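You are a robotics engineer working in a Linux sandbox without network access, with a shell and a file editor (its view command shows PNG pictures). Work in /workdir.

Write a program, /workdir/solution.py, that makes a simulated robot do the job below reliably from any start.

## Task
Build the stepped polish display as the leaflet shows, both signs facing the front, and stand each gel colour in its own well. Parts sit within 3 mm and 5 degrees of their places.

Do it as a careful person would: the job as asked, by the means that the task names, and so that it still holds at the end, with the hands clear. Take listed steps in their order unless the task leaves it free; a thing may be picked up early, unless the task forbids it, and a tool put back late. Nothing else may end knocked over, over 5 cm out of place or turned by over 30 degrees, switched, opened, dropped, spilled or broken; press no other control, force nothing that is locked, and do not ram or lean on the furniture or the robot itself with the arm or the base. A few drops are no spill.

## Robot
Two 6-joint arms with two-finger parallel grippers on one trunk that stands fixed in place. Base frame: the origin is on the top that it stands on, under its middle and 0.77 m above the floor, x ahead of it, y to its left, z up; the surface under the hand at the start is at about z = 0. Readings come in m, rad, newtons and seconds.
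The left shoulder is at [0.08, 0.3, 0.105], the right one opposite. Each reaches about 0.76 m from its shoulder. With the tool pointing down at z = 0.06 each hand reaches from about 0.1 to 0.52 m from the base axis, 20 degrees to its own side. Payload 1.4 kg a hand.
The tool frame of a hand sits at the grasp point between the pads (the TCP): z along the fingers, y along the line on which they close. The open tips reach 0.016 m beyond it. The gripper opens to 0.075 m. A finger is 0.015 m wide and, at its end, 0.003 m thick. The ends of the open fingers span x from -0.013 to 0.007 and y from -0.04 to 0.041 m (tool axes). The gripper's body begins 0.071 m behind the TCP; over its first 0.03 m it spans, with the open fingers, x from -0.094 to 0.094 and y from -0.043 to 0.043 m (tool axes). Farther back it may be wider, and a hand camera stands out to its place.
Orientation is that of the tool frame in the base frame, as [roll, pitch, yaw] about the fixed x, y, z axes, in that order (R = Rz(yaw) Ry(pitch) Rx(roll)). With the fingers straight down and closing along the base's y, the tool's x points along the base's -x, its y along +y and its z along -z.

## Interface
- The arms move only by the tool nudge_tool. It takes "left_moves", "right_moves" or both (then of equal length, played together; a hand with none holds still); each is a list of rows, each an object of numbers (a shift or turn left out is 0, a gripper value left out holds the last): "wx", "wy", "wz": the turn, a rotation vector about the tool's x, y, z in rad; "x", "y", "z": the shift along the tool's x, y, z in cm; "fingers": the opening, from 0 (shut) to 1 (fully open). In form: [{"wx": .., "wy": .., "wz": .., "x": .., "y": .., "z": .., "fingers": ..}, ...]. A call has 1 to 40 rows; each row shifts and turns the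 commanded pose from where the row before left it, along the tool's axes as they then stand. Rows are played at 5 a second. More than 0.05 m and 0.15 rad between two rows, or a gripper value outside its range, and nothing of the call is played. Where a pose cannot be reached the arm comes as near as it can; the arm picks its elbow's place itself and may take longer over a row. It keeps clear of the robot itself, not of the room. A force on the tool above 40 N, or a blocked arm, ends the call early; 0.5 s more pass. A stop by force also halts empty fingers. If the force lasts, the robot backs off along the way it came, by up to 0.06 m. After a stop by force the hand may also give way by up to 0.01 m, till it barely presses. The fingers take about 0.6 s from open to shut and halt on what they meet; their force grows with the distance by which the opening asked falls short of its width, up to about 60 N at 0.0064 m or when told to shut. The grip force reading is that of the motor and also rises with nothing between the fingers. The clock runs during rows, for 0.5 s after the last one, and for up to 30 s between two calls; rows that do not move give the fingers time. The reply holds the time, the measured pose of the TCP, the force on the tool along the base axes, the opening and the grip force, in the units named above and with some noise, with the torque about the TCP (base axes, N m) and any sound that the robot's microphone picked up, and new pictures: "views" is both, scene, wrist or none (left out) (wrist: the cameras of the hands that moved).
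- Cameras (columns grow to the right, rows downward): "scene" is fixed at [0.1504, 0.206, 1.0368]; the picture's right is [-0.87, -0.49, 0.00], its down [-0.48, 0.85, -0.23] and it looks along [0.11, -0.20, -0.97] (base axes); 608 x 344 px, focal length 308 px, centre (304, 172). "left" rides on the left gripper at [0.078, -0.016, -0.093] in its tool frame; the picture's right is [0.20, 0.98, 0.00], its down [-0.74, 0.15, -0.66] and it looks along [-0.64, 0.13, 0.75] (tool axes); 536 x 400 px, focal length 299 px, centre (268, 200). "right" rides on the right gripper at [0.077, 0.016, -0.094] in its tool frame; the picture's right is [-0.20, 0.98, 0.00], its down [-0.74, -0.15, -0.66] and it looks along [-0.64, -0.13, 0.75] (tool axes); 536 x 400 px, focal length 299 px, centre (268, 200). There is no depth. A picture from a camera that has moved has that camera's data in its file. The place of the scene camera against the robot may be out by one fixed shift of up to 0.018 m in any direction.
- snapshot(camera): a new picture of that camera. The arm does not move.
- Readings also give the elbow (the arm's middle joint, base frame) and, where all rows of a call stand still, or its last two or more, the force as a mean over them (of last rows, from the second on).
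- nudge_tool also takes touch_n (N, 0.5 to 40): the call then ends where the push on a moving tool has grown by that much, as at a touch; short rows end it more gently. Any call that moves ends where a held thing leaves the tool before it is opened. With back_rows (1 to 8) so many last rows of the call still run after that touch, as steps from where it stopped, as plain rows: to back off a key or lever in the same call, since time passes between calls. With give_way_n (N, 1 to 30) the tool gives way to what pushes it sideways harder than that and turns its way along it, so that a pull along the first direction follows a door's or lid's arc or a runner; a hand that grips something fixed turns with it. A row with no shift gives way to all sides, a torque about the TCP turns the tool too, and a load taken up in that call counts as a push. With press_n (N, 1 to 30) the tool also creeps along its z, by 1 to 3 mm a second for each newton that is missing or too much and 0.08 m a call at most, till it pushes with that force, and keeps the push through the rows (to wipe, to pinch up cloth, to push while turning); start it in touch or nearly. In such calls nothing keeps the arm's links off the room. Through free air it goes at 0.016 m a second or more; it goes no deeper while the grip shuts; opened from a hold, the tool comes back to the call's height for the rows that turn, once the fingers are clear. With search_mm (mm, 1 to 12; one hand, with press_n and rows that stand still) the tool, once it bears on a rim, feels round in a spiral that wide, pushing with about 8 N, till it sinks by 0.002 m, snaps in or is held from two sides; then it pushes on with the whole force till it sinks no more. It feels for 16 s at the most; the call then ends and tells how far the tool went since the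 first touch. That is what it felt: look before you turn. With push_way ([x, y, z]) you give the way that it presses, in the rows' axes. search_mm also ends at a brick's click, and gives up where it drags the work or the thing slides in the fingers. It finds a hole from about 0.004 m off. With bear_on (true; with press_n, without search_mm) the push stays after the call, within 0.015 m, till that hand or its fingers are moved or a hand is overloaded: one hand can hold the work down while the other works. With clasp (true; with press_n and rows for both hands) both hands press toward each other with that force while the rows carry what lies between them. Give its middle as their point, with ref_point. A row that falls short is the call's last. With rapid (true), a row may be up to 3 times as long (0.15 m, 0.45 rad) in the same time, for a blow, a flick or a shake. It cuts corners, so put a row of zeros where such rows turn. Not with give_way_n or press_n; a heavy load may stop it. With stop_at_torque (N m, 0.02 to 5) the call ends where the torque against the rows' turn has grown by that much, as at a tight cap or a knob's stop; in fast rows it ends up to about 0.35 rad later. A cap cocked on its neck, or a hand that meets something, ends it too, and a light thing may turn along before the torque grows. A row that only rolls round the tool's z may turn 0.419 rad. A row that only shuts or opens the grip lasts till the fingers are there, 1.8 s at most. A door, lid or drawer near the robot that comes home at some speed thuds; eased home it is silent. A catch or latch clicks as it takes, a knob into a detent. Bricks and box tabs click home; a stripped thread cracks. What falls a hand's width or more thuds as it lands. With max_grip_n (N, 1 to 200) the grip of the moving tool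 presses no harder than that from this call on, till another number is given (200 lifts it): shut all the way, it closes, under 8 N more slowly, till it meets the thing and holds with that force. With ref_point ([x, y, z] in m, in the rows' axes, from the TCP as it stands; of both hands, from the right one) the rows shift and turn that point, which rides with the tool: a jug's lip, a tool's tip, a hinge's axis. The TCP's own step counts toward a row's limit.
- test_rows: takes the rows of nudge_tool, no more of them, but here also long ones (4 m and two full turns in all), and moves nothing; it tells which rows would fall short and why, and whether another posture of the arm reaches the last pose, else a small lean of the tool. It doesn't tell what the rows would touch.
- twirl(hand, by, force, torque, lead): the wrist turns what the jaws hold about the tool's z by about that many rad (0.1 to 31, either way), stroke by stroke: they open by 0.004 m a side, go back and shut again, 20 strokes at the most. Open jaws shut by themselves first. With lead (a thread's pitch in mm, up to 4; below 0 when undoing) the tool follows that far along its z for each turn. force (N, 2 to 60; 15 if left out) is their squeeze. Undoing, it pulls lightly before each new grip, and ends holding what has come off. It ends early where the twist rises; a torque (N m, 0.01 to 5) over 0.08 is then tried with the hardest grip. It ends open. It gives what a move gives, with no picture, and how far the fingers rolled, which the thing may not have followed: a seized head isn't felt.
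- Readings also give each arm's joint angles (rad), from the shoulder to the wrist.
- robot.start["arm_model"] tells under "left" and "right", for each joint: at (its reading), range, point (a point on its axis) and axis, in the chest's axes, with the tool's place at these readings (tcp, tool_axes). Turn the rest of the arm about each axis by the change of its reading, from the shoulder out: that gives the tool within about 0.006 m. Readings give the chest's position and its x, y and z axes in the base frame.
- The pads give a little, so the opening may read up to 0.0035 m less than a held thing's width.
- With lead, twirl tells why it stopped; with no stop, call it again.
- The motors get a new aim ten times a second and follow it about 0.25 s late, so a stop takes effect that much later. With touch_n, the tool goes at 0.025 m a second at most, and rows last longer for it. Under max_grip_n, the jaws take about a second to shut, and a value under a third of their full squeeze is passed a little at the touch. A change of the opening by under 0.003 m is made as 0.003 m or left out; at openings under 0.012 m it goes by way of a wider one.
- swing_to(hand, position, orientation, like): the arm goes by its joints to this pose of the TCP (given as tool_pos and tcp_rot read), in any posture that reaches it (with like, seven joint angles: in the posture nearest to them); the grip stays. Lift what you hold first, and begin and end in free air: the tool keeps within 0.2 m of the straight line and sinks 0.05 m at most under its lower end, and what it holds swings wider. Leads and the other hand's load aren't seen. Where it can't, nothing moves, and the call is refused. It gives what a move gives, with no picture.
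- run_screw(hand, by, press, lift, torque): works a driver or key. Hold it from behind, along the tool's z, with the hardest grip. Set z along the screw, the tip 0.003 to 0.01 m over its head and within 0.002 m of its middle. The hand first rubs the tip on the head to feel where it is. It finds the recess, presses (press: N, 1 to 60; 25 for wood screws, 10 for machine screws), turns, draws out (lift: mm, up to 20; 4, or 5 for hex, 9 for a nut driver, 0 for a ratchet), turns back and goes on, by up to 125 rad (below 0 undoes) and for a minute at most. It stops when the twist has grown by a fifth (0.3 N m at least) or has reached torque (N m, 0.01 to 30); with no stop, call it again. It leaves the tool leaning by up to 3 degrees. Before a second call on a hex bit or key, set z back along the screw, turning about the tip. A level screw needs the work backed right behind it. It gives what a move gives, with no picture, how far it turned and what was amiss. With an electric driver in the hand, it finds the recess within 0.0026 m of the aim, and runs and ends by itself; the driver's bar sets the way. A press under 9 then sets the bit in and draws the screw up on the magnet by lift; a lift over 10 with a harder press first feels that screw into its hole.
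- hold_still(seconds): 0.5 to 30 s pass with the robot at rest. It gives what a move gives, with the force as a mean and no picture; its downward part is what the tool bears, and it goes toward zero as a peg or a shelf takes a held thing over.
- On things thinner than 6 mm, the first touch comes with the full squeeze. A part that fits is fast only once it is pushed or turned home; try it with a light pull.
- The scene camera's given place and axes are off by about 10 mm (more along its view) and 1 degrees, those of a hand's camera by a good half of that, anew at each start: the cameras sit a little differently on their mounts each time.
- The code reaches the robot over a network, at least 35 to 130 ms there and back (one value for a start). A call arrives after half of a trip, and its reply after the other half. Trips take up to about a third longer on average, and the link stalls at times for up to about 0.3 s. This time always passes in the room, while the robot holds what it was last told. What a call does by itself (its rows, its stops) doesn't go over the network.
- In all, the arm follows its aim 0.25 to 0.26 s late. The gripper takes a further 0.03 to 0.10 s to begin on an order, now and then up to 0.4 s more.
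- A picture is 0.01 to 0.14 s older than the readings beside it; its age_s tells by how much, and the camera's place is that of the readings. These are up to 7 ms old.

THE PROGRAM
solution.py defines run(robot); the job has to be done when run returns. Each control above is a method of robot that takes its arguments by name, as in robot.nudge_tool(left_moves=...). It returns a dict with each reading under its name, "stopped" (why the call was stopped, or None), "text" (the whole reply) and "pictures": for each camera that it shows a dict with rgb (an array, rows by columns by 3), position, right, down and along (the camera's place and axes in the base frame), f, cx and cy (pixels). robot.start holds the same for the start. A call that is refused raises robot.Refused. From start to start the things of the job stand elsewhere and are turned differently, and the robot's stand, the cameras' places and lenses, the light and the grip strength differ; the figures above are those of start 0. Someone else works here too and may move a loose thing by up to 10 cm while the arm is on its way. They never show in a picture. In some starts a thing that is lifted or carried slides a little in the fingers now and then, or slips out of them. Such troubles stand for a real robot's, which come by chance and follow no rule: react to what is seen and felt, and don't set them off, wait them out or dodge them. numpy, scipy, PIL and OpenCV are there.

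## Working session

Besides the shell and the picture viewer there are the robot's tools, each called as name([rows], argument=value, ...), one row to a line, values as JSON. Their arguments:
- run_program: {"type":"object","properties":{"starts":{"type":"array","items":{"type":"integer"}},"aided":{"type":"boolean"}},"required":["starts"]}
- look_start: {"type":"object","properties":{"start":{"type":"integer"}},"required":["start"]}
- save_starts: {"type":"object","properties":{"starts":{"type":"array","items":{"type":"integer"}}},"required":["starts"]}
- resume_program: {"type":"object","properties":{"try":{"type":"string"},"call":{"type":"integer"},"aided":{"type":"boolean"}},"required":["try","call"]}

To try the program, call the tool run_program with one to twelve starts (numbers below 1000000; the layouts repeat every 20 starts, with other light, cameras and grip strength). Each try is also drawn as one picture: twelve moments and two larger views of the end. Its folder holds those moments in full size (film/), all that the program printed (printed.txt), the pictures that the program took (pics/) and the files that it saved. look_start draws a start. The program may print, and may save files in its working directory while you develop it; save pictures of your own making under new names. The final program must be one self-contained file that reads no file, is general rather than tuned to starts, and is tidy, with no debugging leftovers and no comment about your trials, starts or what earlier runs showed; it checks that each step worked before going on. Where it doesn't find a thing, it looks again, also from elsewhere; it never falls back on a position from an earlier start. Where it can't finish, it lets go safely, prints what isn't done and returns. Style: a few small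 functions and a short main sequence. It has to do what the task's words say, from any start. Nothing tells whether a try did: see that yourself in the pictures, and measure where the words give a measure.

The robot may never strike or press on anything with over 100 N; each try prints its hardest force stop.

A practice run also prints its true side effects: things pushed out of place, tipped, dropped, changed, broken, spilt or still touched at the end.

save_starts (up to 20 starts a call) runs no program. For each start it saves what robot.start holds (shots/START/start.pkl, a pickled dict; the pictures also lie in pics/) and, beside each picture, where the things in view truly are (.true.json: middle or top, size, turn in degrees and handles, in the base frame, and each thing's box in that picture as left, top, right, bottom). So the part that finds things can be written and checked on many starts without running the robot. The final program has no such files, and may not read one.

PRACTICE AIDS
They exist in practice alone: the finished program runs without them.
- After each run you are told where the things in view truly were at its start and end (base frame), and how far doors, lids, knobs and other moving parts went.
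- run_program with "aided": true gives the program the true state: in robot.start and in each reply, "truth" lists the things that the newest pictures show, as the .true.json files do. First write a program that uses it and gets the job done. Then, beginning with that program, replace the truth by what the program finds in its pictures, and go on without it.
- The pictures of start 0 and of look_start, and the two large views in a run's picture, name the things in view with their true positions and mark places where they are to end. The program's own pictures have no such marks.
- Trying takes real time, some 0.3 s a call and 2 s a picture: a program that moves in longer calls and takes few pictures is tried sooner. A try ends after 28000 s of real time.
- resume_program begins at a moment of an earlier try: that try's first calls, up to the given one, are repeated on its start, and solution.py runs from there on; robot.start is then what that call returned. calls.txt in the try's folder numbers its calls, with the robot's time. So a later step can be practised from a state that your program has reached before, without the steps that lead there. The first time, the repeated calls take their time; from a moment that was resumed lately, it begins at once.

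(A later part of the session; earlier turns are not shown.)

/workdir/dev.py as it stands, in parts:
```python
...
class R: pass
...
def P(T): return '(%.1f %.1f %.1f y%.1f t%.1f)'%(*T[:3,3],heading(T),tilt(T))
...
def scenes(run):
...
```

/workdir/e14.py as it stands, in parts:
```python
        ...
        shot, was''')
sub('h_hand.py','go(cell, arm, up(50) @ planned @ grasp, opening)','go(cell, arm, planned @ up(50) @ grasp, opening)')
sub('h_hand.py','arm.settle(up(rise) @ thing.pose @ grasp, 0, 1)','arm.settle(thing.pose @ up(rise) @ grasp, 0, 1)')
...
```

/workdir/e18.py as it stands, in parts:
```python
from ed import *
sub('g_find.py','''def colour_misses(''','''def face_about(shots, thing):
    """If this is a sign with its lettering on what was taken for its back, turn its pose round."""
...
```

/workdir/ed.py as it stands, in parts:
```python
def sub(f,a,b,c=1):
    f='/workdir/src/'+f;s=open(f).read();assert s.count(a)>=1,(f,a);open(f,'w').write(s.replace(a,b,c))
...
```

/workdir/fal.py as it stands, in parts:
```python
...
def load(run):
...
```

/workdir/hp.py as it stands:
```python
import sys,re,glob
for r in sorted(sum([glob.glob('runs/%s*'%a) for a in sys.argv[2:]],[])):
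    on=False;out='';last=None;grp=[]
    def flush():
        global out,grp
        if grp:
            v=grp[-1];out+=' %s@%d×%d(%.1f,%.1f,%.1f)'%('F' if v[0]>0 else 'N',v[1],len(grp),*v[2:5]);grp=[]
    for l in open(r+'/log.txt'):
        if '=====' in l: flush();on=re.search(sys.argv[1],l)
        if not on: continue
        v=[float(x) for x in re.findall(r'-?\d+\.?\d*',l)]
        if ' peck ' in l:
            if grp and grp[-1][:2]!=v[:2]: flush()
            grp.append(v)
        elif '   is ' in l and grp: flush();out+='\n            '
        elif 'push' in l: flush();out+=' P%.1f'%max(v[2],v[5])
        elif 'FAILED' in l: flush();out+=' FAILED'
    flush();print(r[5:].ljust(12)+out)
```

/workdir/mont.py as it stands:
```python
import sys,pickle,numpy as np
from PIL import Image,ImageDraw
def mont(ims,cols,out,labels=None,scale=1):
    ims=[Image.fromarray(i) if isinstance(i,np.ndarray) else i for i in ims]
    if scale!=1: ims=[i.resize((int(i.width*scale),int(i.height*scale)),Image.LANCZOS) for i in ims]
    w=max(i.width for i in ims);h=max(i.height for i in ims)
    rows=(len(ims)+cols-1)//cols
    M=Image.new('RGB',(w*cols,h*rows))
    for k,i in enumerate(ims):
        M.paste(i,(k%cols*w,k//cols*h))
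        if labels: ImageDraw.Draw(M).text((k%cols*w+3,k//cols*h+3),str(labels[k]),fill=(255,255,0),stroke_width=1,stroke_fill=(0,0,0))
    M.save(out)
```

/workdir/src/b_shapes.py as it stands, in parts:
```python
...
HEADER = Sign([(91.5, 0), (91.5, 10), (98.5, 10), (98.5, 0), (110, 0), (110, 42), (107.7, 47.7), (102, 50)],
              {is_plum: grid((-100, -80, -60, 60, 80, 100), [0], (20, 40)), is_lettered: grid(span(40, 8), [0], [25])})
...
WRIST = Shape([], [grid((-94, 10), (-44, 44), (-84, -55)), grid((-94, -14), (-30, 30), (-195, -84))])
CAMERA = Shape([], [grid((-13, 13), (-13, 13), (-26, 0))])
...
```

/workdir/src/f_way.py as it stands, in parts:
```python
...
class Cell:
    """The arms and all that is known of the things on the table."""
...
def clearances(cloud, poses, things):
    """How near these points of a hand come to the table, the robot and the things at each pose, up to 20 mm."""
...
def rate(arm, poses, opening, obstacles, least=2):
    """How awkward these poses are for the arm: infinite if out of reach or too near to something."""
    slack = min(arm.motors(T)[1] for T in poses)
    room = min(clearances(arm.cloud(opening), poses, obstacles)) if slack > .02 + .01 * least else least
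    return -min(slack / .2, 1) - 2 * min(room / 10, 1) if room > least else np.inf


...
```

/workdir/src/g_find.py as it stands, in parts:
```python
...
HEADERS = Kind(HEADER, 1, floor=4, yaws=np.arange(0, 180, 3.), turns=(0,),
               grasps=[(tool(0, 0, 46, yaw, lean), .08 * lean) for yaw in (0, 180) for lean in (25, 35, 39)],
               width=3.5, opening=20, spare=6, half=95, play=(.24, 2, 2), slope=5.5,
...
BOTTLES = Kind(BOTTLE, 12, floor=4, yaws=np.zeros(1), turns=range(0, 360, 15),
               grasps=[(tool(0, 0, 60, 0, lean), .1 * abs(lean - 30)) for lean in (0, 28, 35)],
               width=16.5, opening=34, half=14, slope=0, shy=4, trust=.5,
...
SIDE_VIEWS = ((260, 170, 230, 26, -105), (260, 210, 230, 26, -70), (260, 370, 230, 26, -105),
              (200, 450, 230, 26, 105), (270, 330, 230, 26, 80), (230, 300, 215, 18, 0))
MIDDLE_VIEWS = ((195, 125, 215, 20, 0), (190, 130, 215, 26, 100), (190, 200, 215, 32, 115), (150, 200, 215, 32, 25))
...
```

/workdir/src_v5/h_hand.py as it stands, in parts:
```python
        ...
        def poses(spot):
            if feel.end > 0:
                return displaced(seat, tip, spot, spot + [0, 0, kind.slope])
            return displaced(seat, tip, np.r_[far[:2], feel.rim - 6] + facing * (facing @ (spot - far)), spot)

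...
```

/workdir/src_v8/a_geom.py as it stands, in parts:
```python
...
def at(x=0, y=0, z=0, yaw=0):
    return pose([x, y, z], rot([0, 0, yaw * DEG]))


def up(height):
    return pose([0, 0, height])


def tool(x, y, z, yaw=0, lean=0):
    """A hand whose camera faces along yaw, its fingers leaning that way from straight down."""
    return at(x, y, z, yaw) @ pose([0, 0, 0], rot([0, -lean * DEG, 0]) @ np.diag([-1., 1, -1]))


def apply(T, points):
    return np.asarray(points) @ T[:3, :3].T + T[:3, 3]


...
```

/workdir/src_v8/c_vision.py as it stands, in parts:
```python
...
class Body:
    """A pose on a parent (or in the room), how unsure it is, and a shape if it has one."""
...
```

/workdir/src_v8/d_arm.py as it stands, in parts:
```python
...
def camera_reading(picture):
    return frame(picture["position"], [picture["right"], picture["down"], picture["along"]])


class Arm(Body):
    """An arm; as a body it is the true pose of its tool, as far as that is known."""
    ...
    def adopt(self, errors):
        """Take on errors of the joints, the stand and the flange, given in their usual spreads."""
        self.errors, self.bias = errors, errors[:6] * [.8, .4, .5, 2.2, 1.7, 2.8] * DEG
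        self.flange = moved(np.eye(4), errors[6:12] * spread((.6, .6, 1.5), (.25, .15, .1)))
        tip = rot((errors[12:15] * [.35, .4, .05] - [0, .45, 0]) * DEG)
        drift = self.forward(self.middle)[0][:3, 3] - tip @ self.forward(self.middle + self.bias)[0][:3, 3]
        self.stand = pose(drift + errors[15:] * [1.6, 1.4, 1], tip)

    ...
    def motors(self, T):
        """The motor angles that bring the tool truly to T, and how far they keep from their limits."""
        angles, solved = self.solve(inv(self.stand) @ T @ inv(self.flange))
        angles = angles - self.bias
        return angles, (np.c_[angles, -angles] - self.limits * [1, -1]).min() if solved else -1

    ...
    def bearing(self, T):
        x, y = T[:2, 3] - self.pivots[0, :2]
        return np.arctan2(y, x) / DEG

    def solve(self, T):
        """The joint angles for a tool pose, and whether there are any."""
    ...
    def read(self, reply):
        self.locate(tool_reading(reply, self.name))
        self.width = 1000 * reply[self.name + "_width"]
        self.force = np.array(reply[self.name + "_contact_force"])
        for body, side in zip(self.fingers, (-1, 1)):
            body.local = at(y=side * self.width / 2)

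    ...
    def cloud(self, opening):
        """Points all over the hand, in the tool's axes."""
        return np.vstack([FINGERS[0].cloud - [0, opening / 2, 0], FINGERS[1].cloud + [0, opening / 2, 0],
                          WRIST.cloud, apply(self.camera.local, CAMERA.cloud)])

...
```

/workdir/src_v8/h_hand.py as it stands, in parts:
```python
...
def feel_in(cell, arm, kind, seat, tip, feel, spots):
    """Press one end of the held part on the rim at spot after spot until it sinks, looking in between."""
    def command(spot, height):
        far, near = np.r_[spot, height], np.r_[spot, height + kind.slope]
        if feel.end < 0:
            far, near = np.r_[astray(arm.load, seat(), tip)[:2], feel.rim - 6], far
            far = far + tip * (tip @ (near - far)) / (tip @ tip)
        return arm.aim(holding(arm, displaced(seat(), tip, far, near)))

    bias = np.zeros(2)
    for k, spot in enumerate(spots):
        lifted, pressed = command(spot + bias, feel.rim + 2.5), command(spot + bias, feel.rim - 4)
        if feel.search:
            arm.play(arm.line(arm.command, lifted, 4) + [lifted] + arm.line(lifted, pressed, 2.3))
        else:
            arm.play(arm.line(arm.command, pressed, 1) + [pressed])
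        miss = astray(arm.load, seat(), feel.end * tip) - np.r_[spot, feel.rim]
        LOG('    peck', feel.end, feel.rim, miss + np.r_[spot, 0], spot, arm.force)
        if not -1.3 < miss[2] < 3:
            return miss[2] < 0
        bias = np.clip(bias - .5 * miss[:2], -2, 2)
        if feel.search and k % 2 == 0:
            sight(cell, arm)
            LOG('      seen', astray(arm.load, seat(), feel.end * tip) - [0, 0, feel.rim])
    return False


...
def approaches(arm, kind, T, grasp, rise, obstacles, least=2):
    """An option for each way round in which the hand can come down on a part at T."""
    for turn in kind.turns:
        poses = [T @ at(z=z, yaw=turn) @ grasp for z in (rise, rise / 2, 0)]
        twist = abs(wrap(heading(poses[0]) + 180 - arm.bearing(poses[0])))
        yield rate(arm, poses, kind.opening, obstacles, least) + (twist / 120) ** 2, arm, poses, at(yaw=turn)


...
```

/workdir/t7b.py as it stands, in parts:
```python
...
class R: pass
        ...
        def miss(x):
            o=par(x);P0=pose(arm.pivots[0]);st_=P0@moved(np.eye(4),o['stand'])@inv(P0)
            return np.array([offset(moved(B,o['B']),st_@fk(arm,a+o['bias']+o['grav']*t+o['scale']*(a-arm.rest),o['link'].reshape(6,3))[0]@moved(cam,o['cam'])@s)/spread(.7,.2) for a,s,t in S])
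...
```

View /workdir/v/m.png

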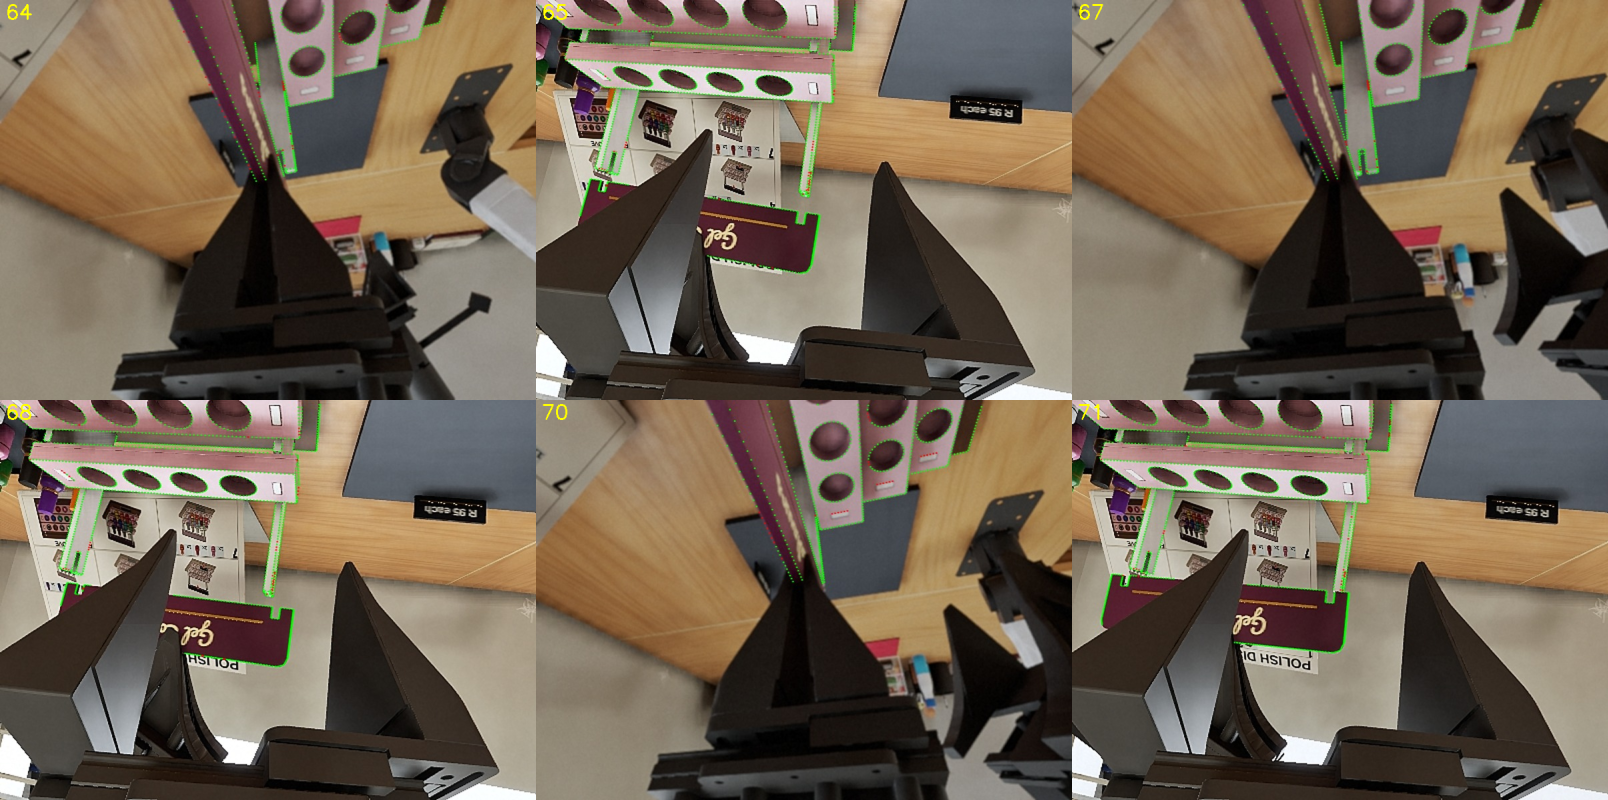

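```bash
cd /workdir; cat > ja.py <<'F'
from dev import *
run=sys.argv[1];r=R();r.start=pickle.load(open(f'shots/{int(run.split("start")[1])%20}/start.pkl','rb'));arm=Arm(r,'right')
print(arm.limits.T)
for p in sorted(glob.glob(f'runs/{run}/pics/*_right.json')):
    k=int(p.split('/')[-1].split('_')[0])
    if int(sys.argv[2])<=k<=int(sys.argv[3]):
        T=camera_reading(json.load(open(p)))@inv(arm.mount);print(k,P(T),np.round(arm.solve(T)[0],3).tolist())
F
python3 ja.py 051_start51 425 500; sed -n 428,452p runs/051_start51/calls.txt | tr '\n' ';'; head -3 runs/051_start51/log.txt | cut -c1-100
```

```text
[[-2.58 -1.54  0.03 -1.54  0.03 -2.06]
 [ 3.02  2.06  3.05  1.54  3.11  2.06]]
425 (299.0 -518.3 81.3 y179.1 t153.9) [-0.814, 0.029, 1.978, 0.804, 1.252, -0.743]
426 (299.0 -518.3 81.3 y179.1 t153.9) [-0.814, 0.029, 1.978, 0.804, 1.252, -0.743]
429 (330.5 -0.6 238.3 y-90.5 t151.7) [0.78, 0.397, 0.894, 1.456, 1.265, -0.71]
430 (330.2 -0.3 238.5 y-90.4 t151.7) [0.781, 0.397, 0.894, 1.456, 1.265, -0.71]
431 (330.1 -0.3 238.5 y-90.4 t151.6) [0.781, 0.396, 0.895, 1.455, 1.265, -0.709]
437 (333.0 8.6 235.8 y-89.7 t153.4) [0.815, 0.435, 0.846, 1.462, 1.327, -0.692]
438 (333.1 8.6 235.8 y-89.7 t153.3) [0.815, 0.435, 0.846, 1.461, 1.327, -0.692]
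443 (320.4 -3.9 228.1 y-90.9 t155.5) [0.815, 0.385, 0.942, 1.462, 1.324, -0.686]
444 (320.4 -3.8 228.0 y-90.9 t155.5) [0.815, 0.385, 0.942, 1.462, 1.324, -0.686]
449 (313.3 -16.4 216.1 y-91.4 t157.4) [0.802, 0.351, 1.034, 1.457, 1.311, -0.704]
450 (313.5 -16.3 215.9 y-91.4 t157.4) [0.802, 0.352, 1.033, 1.457, 1.311, -0.704]
454 (310.9 -8.4 220.9 y-83.6 t156.1) [0.82, 0.352, 1.016, 1.462, 1.291, -0.809]
455 (311.1 -8.5 220.8 y-83.6 t156.1) [0.82, 0.352, 1.016, 1.462, 1.29, -0.809]
459 (305.6 -11.9 220.8 y-81.1 t156.2) [0.823, 0.328, 1.047, 1.464, 1.28, -0.849]
460 (305.6 -11.8 220.8 y-81.1 t156.2) [0.823, 0.329, 1.047, 1.465, 1.281, -0.849]
464 (303.3 -12.5 220.8 y-79.1 t156.2) [0.827, 0.319, 1.06, 1.465, 1.278, -0.879]
465 (303.3 -12.6 220.9 y-79.1 t156.2) [0.827, 0.319, 1.06, 1.465, 1.278, -0.879]
469 (299.2 -15.9 220.2 y-76.9 t156.4) [0.829, 0.297, 1.091, 1.464, 1.273, -0.914]
470 (299.2 -15.9 220.2 y-76.9 t156.4) [0.829, 0.297, 1.091, 1.464, 1.273, -0.914]
483 (270.8 -53.0 228.1 y-94.2 t155.5) [0.804, 0.102, 1.301, 1.406, 1.296, -0.649]
484 (270.8 -53.0 228.1 y-94.2 t155.5) [0.804, 0.102, 1.301, 1.406, 1.296, -0.649]
488 (232.1 -3.8 209.6 y174.2 t142.7) [1.205, 0.045, 1.488, 1.261, 2.133, 1.159]
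489 (232.1 -3.8 209.6 y174.2 t142.7) [1.205, 0.045, 1.488, 1.261, 2.133, 1.159]
498 (174.4 -76.2 156.6 y-143.6 t150.2) [1.14, -0.376, 2.038, 0.988, 1.746, 0.443]
499 (174.3 -76.2 156.7 y-143.6 t150.2) [1.141, -0.376, 2.038, 0.988, 1.746, 0.443]
428 610.7 s snapshot;429 613.1 s nudge_tool;430 615.0 s nudge_tool;431 615.1 s snapshot;432 615.2 s snapshot;433 615.5 s snapshot;434 617.9 s nudge_tool;435 619.7 s nudge_tool;436 623.3 s nudge_tool;437 625.5 s nudge_tool;438 629.2 s nudge_tool;439 634.2 s nudge_tool;440 636.4 s nudge_tool;441 637.4 s nudge_tool;442 638.8 s nudge_tool;443 640.6 s nudge_tool;444 640.7 s snapshot;445 640.9 s snapshot;446 645.5 s nudge_tool;447 645.6 s test_rows;448 650.1 s nudge_tool;449 650.2 s snapshot;450 650.4 s snapshot;451 655.9 s nudge_tool;452 656.0 s test_rows; calibration [0.86 1.08 0.66 1.12 1.33 1.07 1.26 0.87 1.84 0.6 ]
 hues blue 0.12/0.99 red 0.03/0.74 yellow 0.23/1.20 orange 0.04/1.01 brown 0.10/0.74 black 0.10/1.85
#1 found 
```

```bash
cd /workdir; cat > jb.py <<'F'
from dev import *
import os,collections
r=R();r.start=pickle.load(open('shots/0/start.pkl','rb'));arms={n:Arm(r,n) for n in('left','right')}
rows=collections.defaultdict(list)
for run in sorted(os.listdir('runs')):
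    if not os.path.exists(f'runs/{run}/scenes.pkl') or int(run[:3])<44: continue
    r.start=pickle.load(open(f'shots/{int(run.split("start")[1])%20}/start.pkl','rb'));arms={n:Arm(r,n) for n in('left','right')}
    best={}
    for k,d in scenes(run).items():
        if d['text'] in('align','reach') and d['file']:
            a=arms[d['file'].split('_')[-1][:-4]];q=a.solve(camera_reading(json.load(open(d['file'][:-4]+'.json')))@inv(a.mount))[0]
            m=np.r_[q-a.limits[:,0],a.limits[:,1]-q];key=d['text'],d['bodies'][d['things'][-1]][2]
            x=(round(m.min(),2),'j%d%s'%(m.argmin()%6,'-+'[m.argmin()//6]),run[:3]+'_'+run[9:],k)
            best[key]=min(best.get(key,x),x)
    for key,x in best.items(): rows[key].append(x)
for key,v in rows.items(): print(key,len(v),*['%.2f %s %s#%d |'%x for x in sorted(v)[:9]])
F
OMP_NUM_THREADS=1 python3 jb.py; grep -h -A8 '===== header' runs/0{44,45,49,51}*/log.txt | grep chose | awk '{print $3,$NF}' | grep -v '^-3.0' | tr '\n' ' '
```

```text
('reach', 'BASE') 45 0.19 j3+ 048_7#5 | 0.20 j3+ 047_4#3 | 0.20 j3+ 049_44#3 | 0.20 j3+ 051_44#3 | 0.21 j3+ 047_0#3 | 0.24 j3+ 044_19#3 | 0.24 j3+ 045_20#3 | 0.24 j3+ 049_40#3 | 0.25 j3+ 044_17#3 |
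('reach', 'PANEL') 45 0.36 j3+ 045_21#29 | 0.37 j3+ 046_21#13 | 0.41 j3+ 051_41#15 | 0.42 j3+ 047_1#7 | 0.42 j3+ 049_41#7 | 0.49 j2+ 047_2#21 | 0.54 j3+ 046_27#28 | 0.57 j2+ 051_42#29 | 0.58 j3+ 044_16#5 |
('align', 'PANEL') 45 0.31 j3+ 044_14#9 | 0.33 j3+ 044_18#11 | 0.34 j3+ 048_6#10 | 0.34 j3+ 051_52#11 | 0.35 j3+ 049_46#62 | 0.36 j3+ 045_29#22 | 0.36 j3+ 047_2#18 | 0.36 j3+ 049_42#13 | 0.37 j3+ 048_9#11 |
('reach', 'SHELF') 41 0.23 j3+ 047_5#49 | 0.27 j3+ 044_19#42 | 0.29 j3+ 044_18#40 | 0.29 j3+ 045_26#22 | 0.29 j3+ 047_1#24 | 0.29 j3+ 048_6#23 | 0.29 j3+ 051_41#24 | 0.30 j3+ 045_21#38 | 0.30 j3+ 049_45#22 |
('align', 'SHELF') 40 0.14 j3+ 048_8#110 | 0.17 j3+ 045_31#40 | 0.17 j3+ 047_1#50 | 0.18 j3+ 046_27#68 | 0.18 j3+ 049_40#38 | 0.19 j3+ 044_15#78 | 0.19 j3+ 044_19#28 | 0.19 j3+ 045_27#44 | 0.19 j3+ 045_28#77 |
('reach', 'HEADER') 31 0.38 j3+ 045_21#67 | 0.39 j3+ 051_41#51 | 0.62 j3+ 044_16#51 | 0.63 j3+ 051_46#72 | 0.65 j3+ 045_26#53 | 0.65 j3+ 045_33#69 | 0.66 j2+ 051_42#66 | 0.66 j3+ 051_53#61 | 0.68 j3+ 044_18#74 |
('align', 'HEADER') 31 0.07 j3+ 051_41#55 | 0.07 j3+ 051_50#150 | 0.07 j3+ 051_51#67 | 0.08 j3+ 045_31#74 | 0.12 j3+ 045_21#93 | 0.13 j3+ 045_33#74 | 0.13 j3+ 049_47#79 | 0.13 j3+ 051_53#66 | 0.16 j3+ 049_44#73 |
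('reach', 'PRICE') 30 0.10 j3+ 044_19#84 | 0.15 j3+ 046_28#103 | 0.15 j3+ 049_48#72 | 0.17 j3+ 045_28#177 | 0.19 j3+ 049_45#70 | 0.20 j3+ 044_16#95 | 0.20 j3+ 051_52#89 | 0.21 j3+ 045_33#105 | 0.21 j3+ 051_53#74 |
('align', 'PRICE') 30 0.11 j3+ 045_21#112 | 0.21 j3+ 051_41#69 | 0.23 j3+ 044_19#94 | 0.25 j3+ 045_33#111 | 0.26 j3+ 049_45#96 | 0.26 j3+ 051_53#80 | 0.29 j3+ 049_43#95 | 0.30 j3+ 045_20#85 | 0.30 j3+ 045_28#183 |
('reach', 'BOTTLE') 27 0.07 j3+ 045_21#180 | 0.09 j3+ 051_41#91 | 0.17 j3+ 045_26#158 | 0.17 j3+ 051_46#187 | 0.18 j3+ 049_47#115 | 0.19 j3+ 051_42#176 | 0.20 j3+ 044_18#184 | 0.22 j3+ 051_50#239 | 0.24 j3+ 044_14#150 |
('align', 'BOTTLE') 27 0.11 j3+ 044_14#80 | 0.11 j3+ 049_49#80 | 0.11 j3+ 051_52#153 | 0.12 j3+ 051_42#108 | 0.13 j3+ 049_44#139 | 0.15 j3+ 044_18#114 | 0.15 j3+ 051_44#101 | 0.16 j3+ 045_29#88 | 0.16 j3+ 051_50#203 |
2.77 t141.0) 3.44 t145.0) 2.4 t145.0) 3.87 t141.0) 2.56 t145.0) 2.99 t141.1) 3.75 t141.0) 2.92 t141.0) 2.49 t145.0) 2.87 t141.0) 3.9 t145.0) -2.89 t145.1) 3.03 t141.0) 3.11 t155.0) 2.54 t145.0) 3.7 t145.0) 3.33 t145.0) 4.19 t141.0) 3.32 t145.0) 2.84 t145.0) 3.89 t145.1) 3.01 t141.0) 3.06 t141.0) 2.05 t141.0) 4.17 t141.0) 2.49 t145.0) 2.8 t145.0) 3.15 t155.0) 3.41 t141.0) 2.58 t145.0) 
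```

```bash
cd /workdir; cat > jc.py <<'F'
from dev import *
r=R();r.start=pickle.load(open('shots/0/start.pkl','rb'));cell=Cell(r);arm=cell.right
rng=np.random.default_rng(0);E=[rng.normal(size=18) for _ in range(40)]
def sl(a,poses):
    out=[]
    for e in E: a.adopt(e);out.append(min(a.motors(T)[1] for T in poses))
    return np.percentile(out,(2,15,50)).round(2)
for x,y,z,lean,roll in SIDE_VIEWS+MIDDLE_VIEWS:
    place=at(x,-y,z);print((x,y,z,lean,roll),sl(arm,[tool(*place[:3,3],arm.bearing(place),lean)@at(yaw=-roll)]))
for by in (-40,-15,10,32):
    print('header',by,*[(lean,sl(arm,[at(255,by,0,-90)@at(0,77,141+h)@tool(0,0,46,180,lean) for h in (50,0)]),sl(arm,[at(255,by,0,-90)@at(0,77,141+36)@tool(0,0,46,180,lean)])) for lean in (25,30,35,39,43)])
for lean in (25,35,39,43,47):
    print(lean,min(clearances(np.vstack([WRIST.cloud,apply(arm.camera.local,CAMERA.cloud)*[1,0,1]]),[up(50)@tool(0,0,46,0,lean)],[Body(up(50),shape=HEADER)])),min(clearances(arm.cloud(26),[up(4)@tool(0,0,46,0,lean)],[])))
F
OMP_NUM_THREADS=1 python3 jc.py; python3 hp.py header 051 | cut -c1-200
```

```text
(260, 170, 230, 26, -105) [0.19 0.21 0.22]
(260, 210, 230, 26, -70) [0.16 0.17 0.19]
(260, 370, 230, 26, -105) [0.14 0.15 0.17]
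(200, 450, 230, 26, 105) [0.09 0.12 0.15]
(270, 330, 230, 26, 80) [0.14 0.16 0.18]
(230, 300, 215, 18, 0) [0.03 0.03 0.05]
(195, 125, 215, 20, 0) [0.11 0.12 0.15]
(190, 130, 215, 26, 100) [0.19 0.2  0.22]
(190, 200, 215, 32, 115) [0.1  0.12 0.15]
(150, 200, 215, 32, 25) [0.1  0.12 0.14]
header -40 (25, array([-0.16, -0.13, -0.04]), array([-0.06, -0.04,  0.04])) (30, array([-0.04, -0.02,  0.06]), array([0.04, 0.06, 0.13])) (35, array([0.07, 0.09, 0.16]), array([0.14, 0.16, 0.23])) (39, array([0.15, 0.17, 0.23]), array([0.22, 0.24, 0.3 ])) (43, array([0.23, 0.26, 0.31]), array([0.29, 0.32, 0.37]))
header -15 (25, array([-0.23, -0.19, -0.08]), array([-0.1 , -0.07,  0.02])) (30, array([-0.06, -0.03,  0.05]), array([0.03, 0.05, 0.13])) (35, array([0.07, 0.09, 0.17]), array([0.15, 0.17, 0.24])) (39, array([0.17, 0.19, 0.26]), array([0.24, 0.26, 0.32])) (43, array([0.26, 0.28, 0.34]), array([0.32, 0.35, 0.41]))
header 10 (25, array([-1.  , -1.  , -0.14]), array([-0.2 , -0.14, -0.02])) (30, array([-0.11, -0.07,  0.03]), array([0.  , 0.03, 0.12])) (35, array([0.06, 0.08, 0.17]), array([0.14, 0.16, 0.24])) (39, array([0.17, 0.19, 0.27]), array([0.24, 0.26, 0.34])) (43, array([0.27, 0.3 , 0.37]), array([0.34, 0.36, 0.43]))
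header 32 (25, array([-1., -1., -1.]), array([-1.  , -1.  , -0.09])) (30, array([-1.  , -0.31, -0.02]), array([-0.06, -0.02,  0.09])) (35, array([0.03, 0.05, 0.15]), array([0.13, 0.14, 0.23])) (39, array([0.16, 0.18, 0.27]), array([0.24, 0.26, 0.34])) (43, array([0.28, 0.3 , 0.38]), array([0.35, 0.37, 0.44]))
25 20 20
35 12.435101220339519 20
39 9.228658545279615 20
43 8.806329367172722 20
47 9.222614803993196 20
051_start41  F@30×1(-0.2,-3.5,-4.1) N@30×1(-0.4,-3.1,-4.5) F@20×1(-1.1,1.1,-1.8) N@20×1(0.6,1.5,-3.8) F@10×4(-3.8,1.5,-1.8) N@10×1(-3.5,1.4,-4.8) P1.1
051_start42  F@30×1(0.7,-3.5,-4.2) N@30×1(0.9,-3.6,-3.7) F@20×4(1.7,-0.0,-4.2) N@20×1(-0.2,1.0,-5.1) F@10×28(9.8,1.5,-3.6) N@10×1(9.0,2.6,-5.3) P0.5
051_start44  F@30×1(-0.7,-4.7,-3.7) N@30×1(-0.7,-6.2,-4.2) F@20×4(0.5,-1.0,-2.7) N@20×1(0.0,-1.0,-3.6) F@10×40(5.5,-1.5,-1.7) N@10×7(-1.4,-1.6,-3.7) P1.1
051_start46  F@30×3(0.6,-5.6,-2.6) N@30×1(0.8,-5.3,-3.6) F@20×7(2.0,-1.5,-3.2) N@20×1(0.3,-1.3,-3.2) F@10×12(-11.5,-1.3,-1.5) N@10×1(-9.6,-0.7,-2.8) P1.4 P1.4
051_start50  F@30×1(-0.3,-3.0,-3.8) N@30×1(0.2,-4.8,-3.6) F@20×1(-1.5,0.6,-2.4) N@20×1(-0.2,0.3,-3.1) F@10×5(-4.5,0.2,-1.7) N@10×1(-3.8,0.2,-2.9) P1.3 P1.6
051_start51  F@30×2(2.3,-6.7,-6.0) N@30×11(6.3,-11.9,-5.2) F@20×1(14.0,-12.8,-9.5) N@20×1(14.7,-26.7,-2.9) F@10×1(14.7,-36.6,-10.6) N@10×1(28.4,-48.5,-2.5) P-2.0 FAILED
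051_start52  F@30×1(0.6,-3.9,-3.6) N@30×1(0.5,-4.9,-3.9) F@20×4(0.2,0.3,-4.4) N@20×1(-0.1,0.2,-5.4) F@10×1(-0.2,-0.4,-2.5) N@10×1(-0.5,0.1,-5.2) P0.9
051_start53  F@30×1(0.4,-3.9,-3.5) N@30×1(0.6,-3.5,-3.7) F@20×1(0.1,0.6,-1.7) N@20×1(0.9,0.2,-3.5) F@10×3(-2.2,-0.8,-1.9) N@10×1(-1.4,0.0,-3.4) P1.7 P2.2 P2.2
```

```bash
cd /workdir; cat > e19.py <<'F'
from ed import *
sub('g_find.py','for lean in (25, 35, 39)]','for lean in (35, 39, 43)]')
sub('g_find.py','for lean in (0, 28, 35)]','for lean in (0, 28, 35, 41)]')
sub('h_hand.py','''        yield rate(arm, poses, kind.opening, obstacles, least) + (twist / 120) ** 2, arm, poses, at(yaw=turn)
''','''        cramp = max(0, .14 - arm.motors(poses[0])[1])  # a joint trails its command, so it never gets to its limit
        cost = rate(arm, poses, kind.opening, obstacles, least) + (twist / 120) ** 2 + 15 * cramp
        yield cost, arm, poses, at(yaw=turn)
''')
sub('h_hand.py','''        if not -1.3 < miss[2] < 3:
''','''        if feel.search and norm(miss[:2]) > 9:
            return False
        if not -1.3 < miss[2] < 3:
''')
F
python3 e19.py; python3 - <<'F'
import re,glob,numpy as np,collections
mx=collections.defaultdict(list)
for f in glob.glob('/workdir/runs/0[45]*/log.txt'):
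    if int(f.split('/')[3][:3])<44: continue
    for blk in open(f).read().split('=====')[1:]:
        n=blk.split('\n')[0].split()[-1]
        for e,rim,a,b in re.findall(r'peck (\S+) (\d+) \[(.*?)\] \[(.*?)\]',blk):
            if 'header' in blk[:10] and rim=='10': continue
            d=np.linalg.norm(np.array(a.split(),float)[:2]-np.array(b.split(),float));mx[n if n in('panel','shelf','sign') else 'bottle'].append((round(d,1),f.split('/')[3]))
for k,v in mx.items(): print(k,len(v),[(float(a),b) for a,b in sorted(v)[::-1] if b!='051_start51'][:6])
F
./build.sh empty.py
```

```text
panel 303 [(7.4, '049_start46'), (6.6, '049_start46'), (6.5, '049_start46'), (5.7, '049_start46'), (5.4, '049_start46'), (5.3, '049_start46')]
shelf 592 [(7.4, '047_start4'), (5.9, '046_start28'), (5.2, '046_start28'), (5.1, '046_start28'), (5.0, '045_start28'), (4.8, '046_start28')]
sign 516 [(5.6, '051_start42'), (4.6, '051_start42'), (4.0, '044_start19'), (3.9, '045_start26'), (3.8, '044_start18'), (3.8, '044_start17')]
bottle 353 [(2.4, '049_start48'), (2.4, '044_start19'), (2.2, '044_start16'), (2.1, '051_start46'), (2.1, '051_start41'), (2.0, '049_start48')]
```

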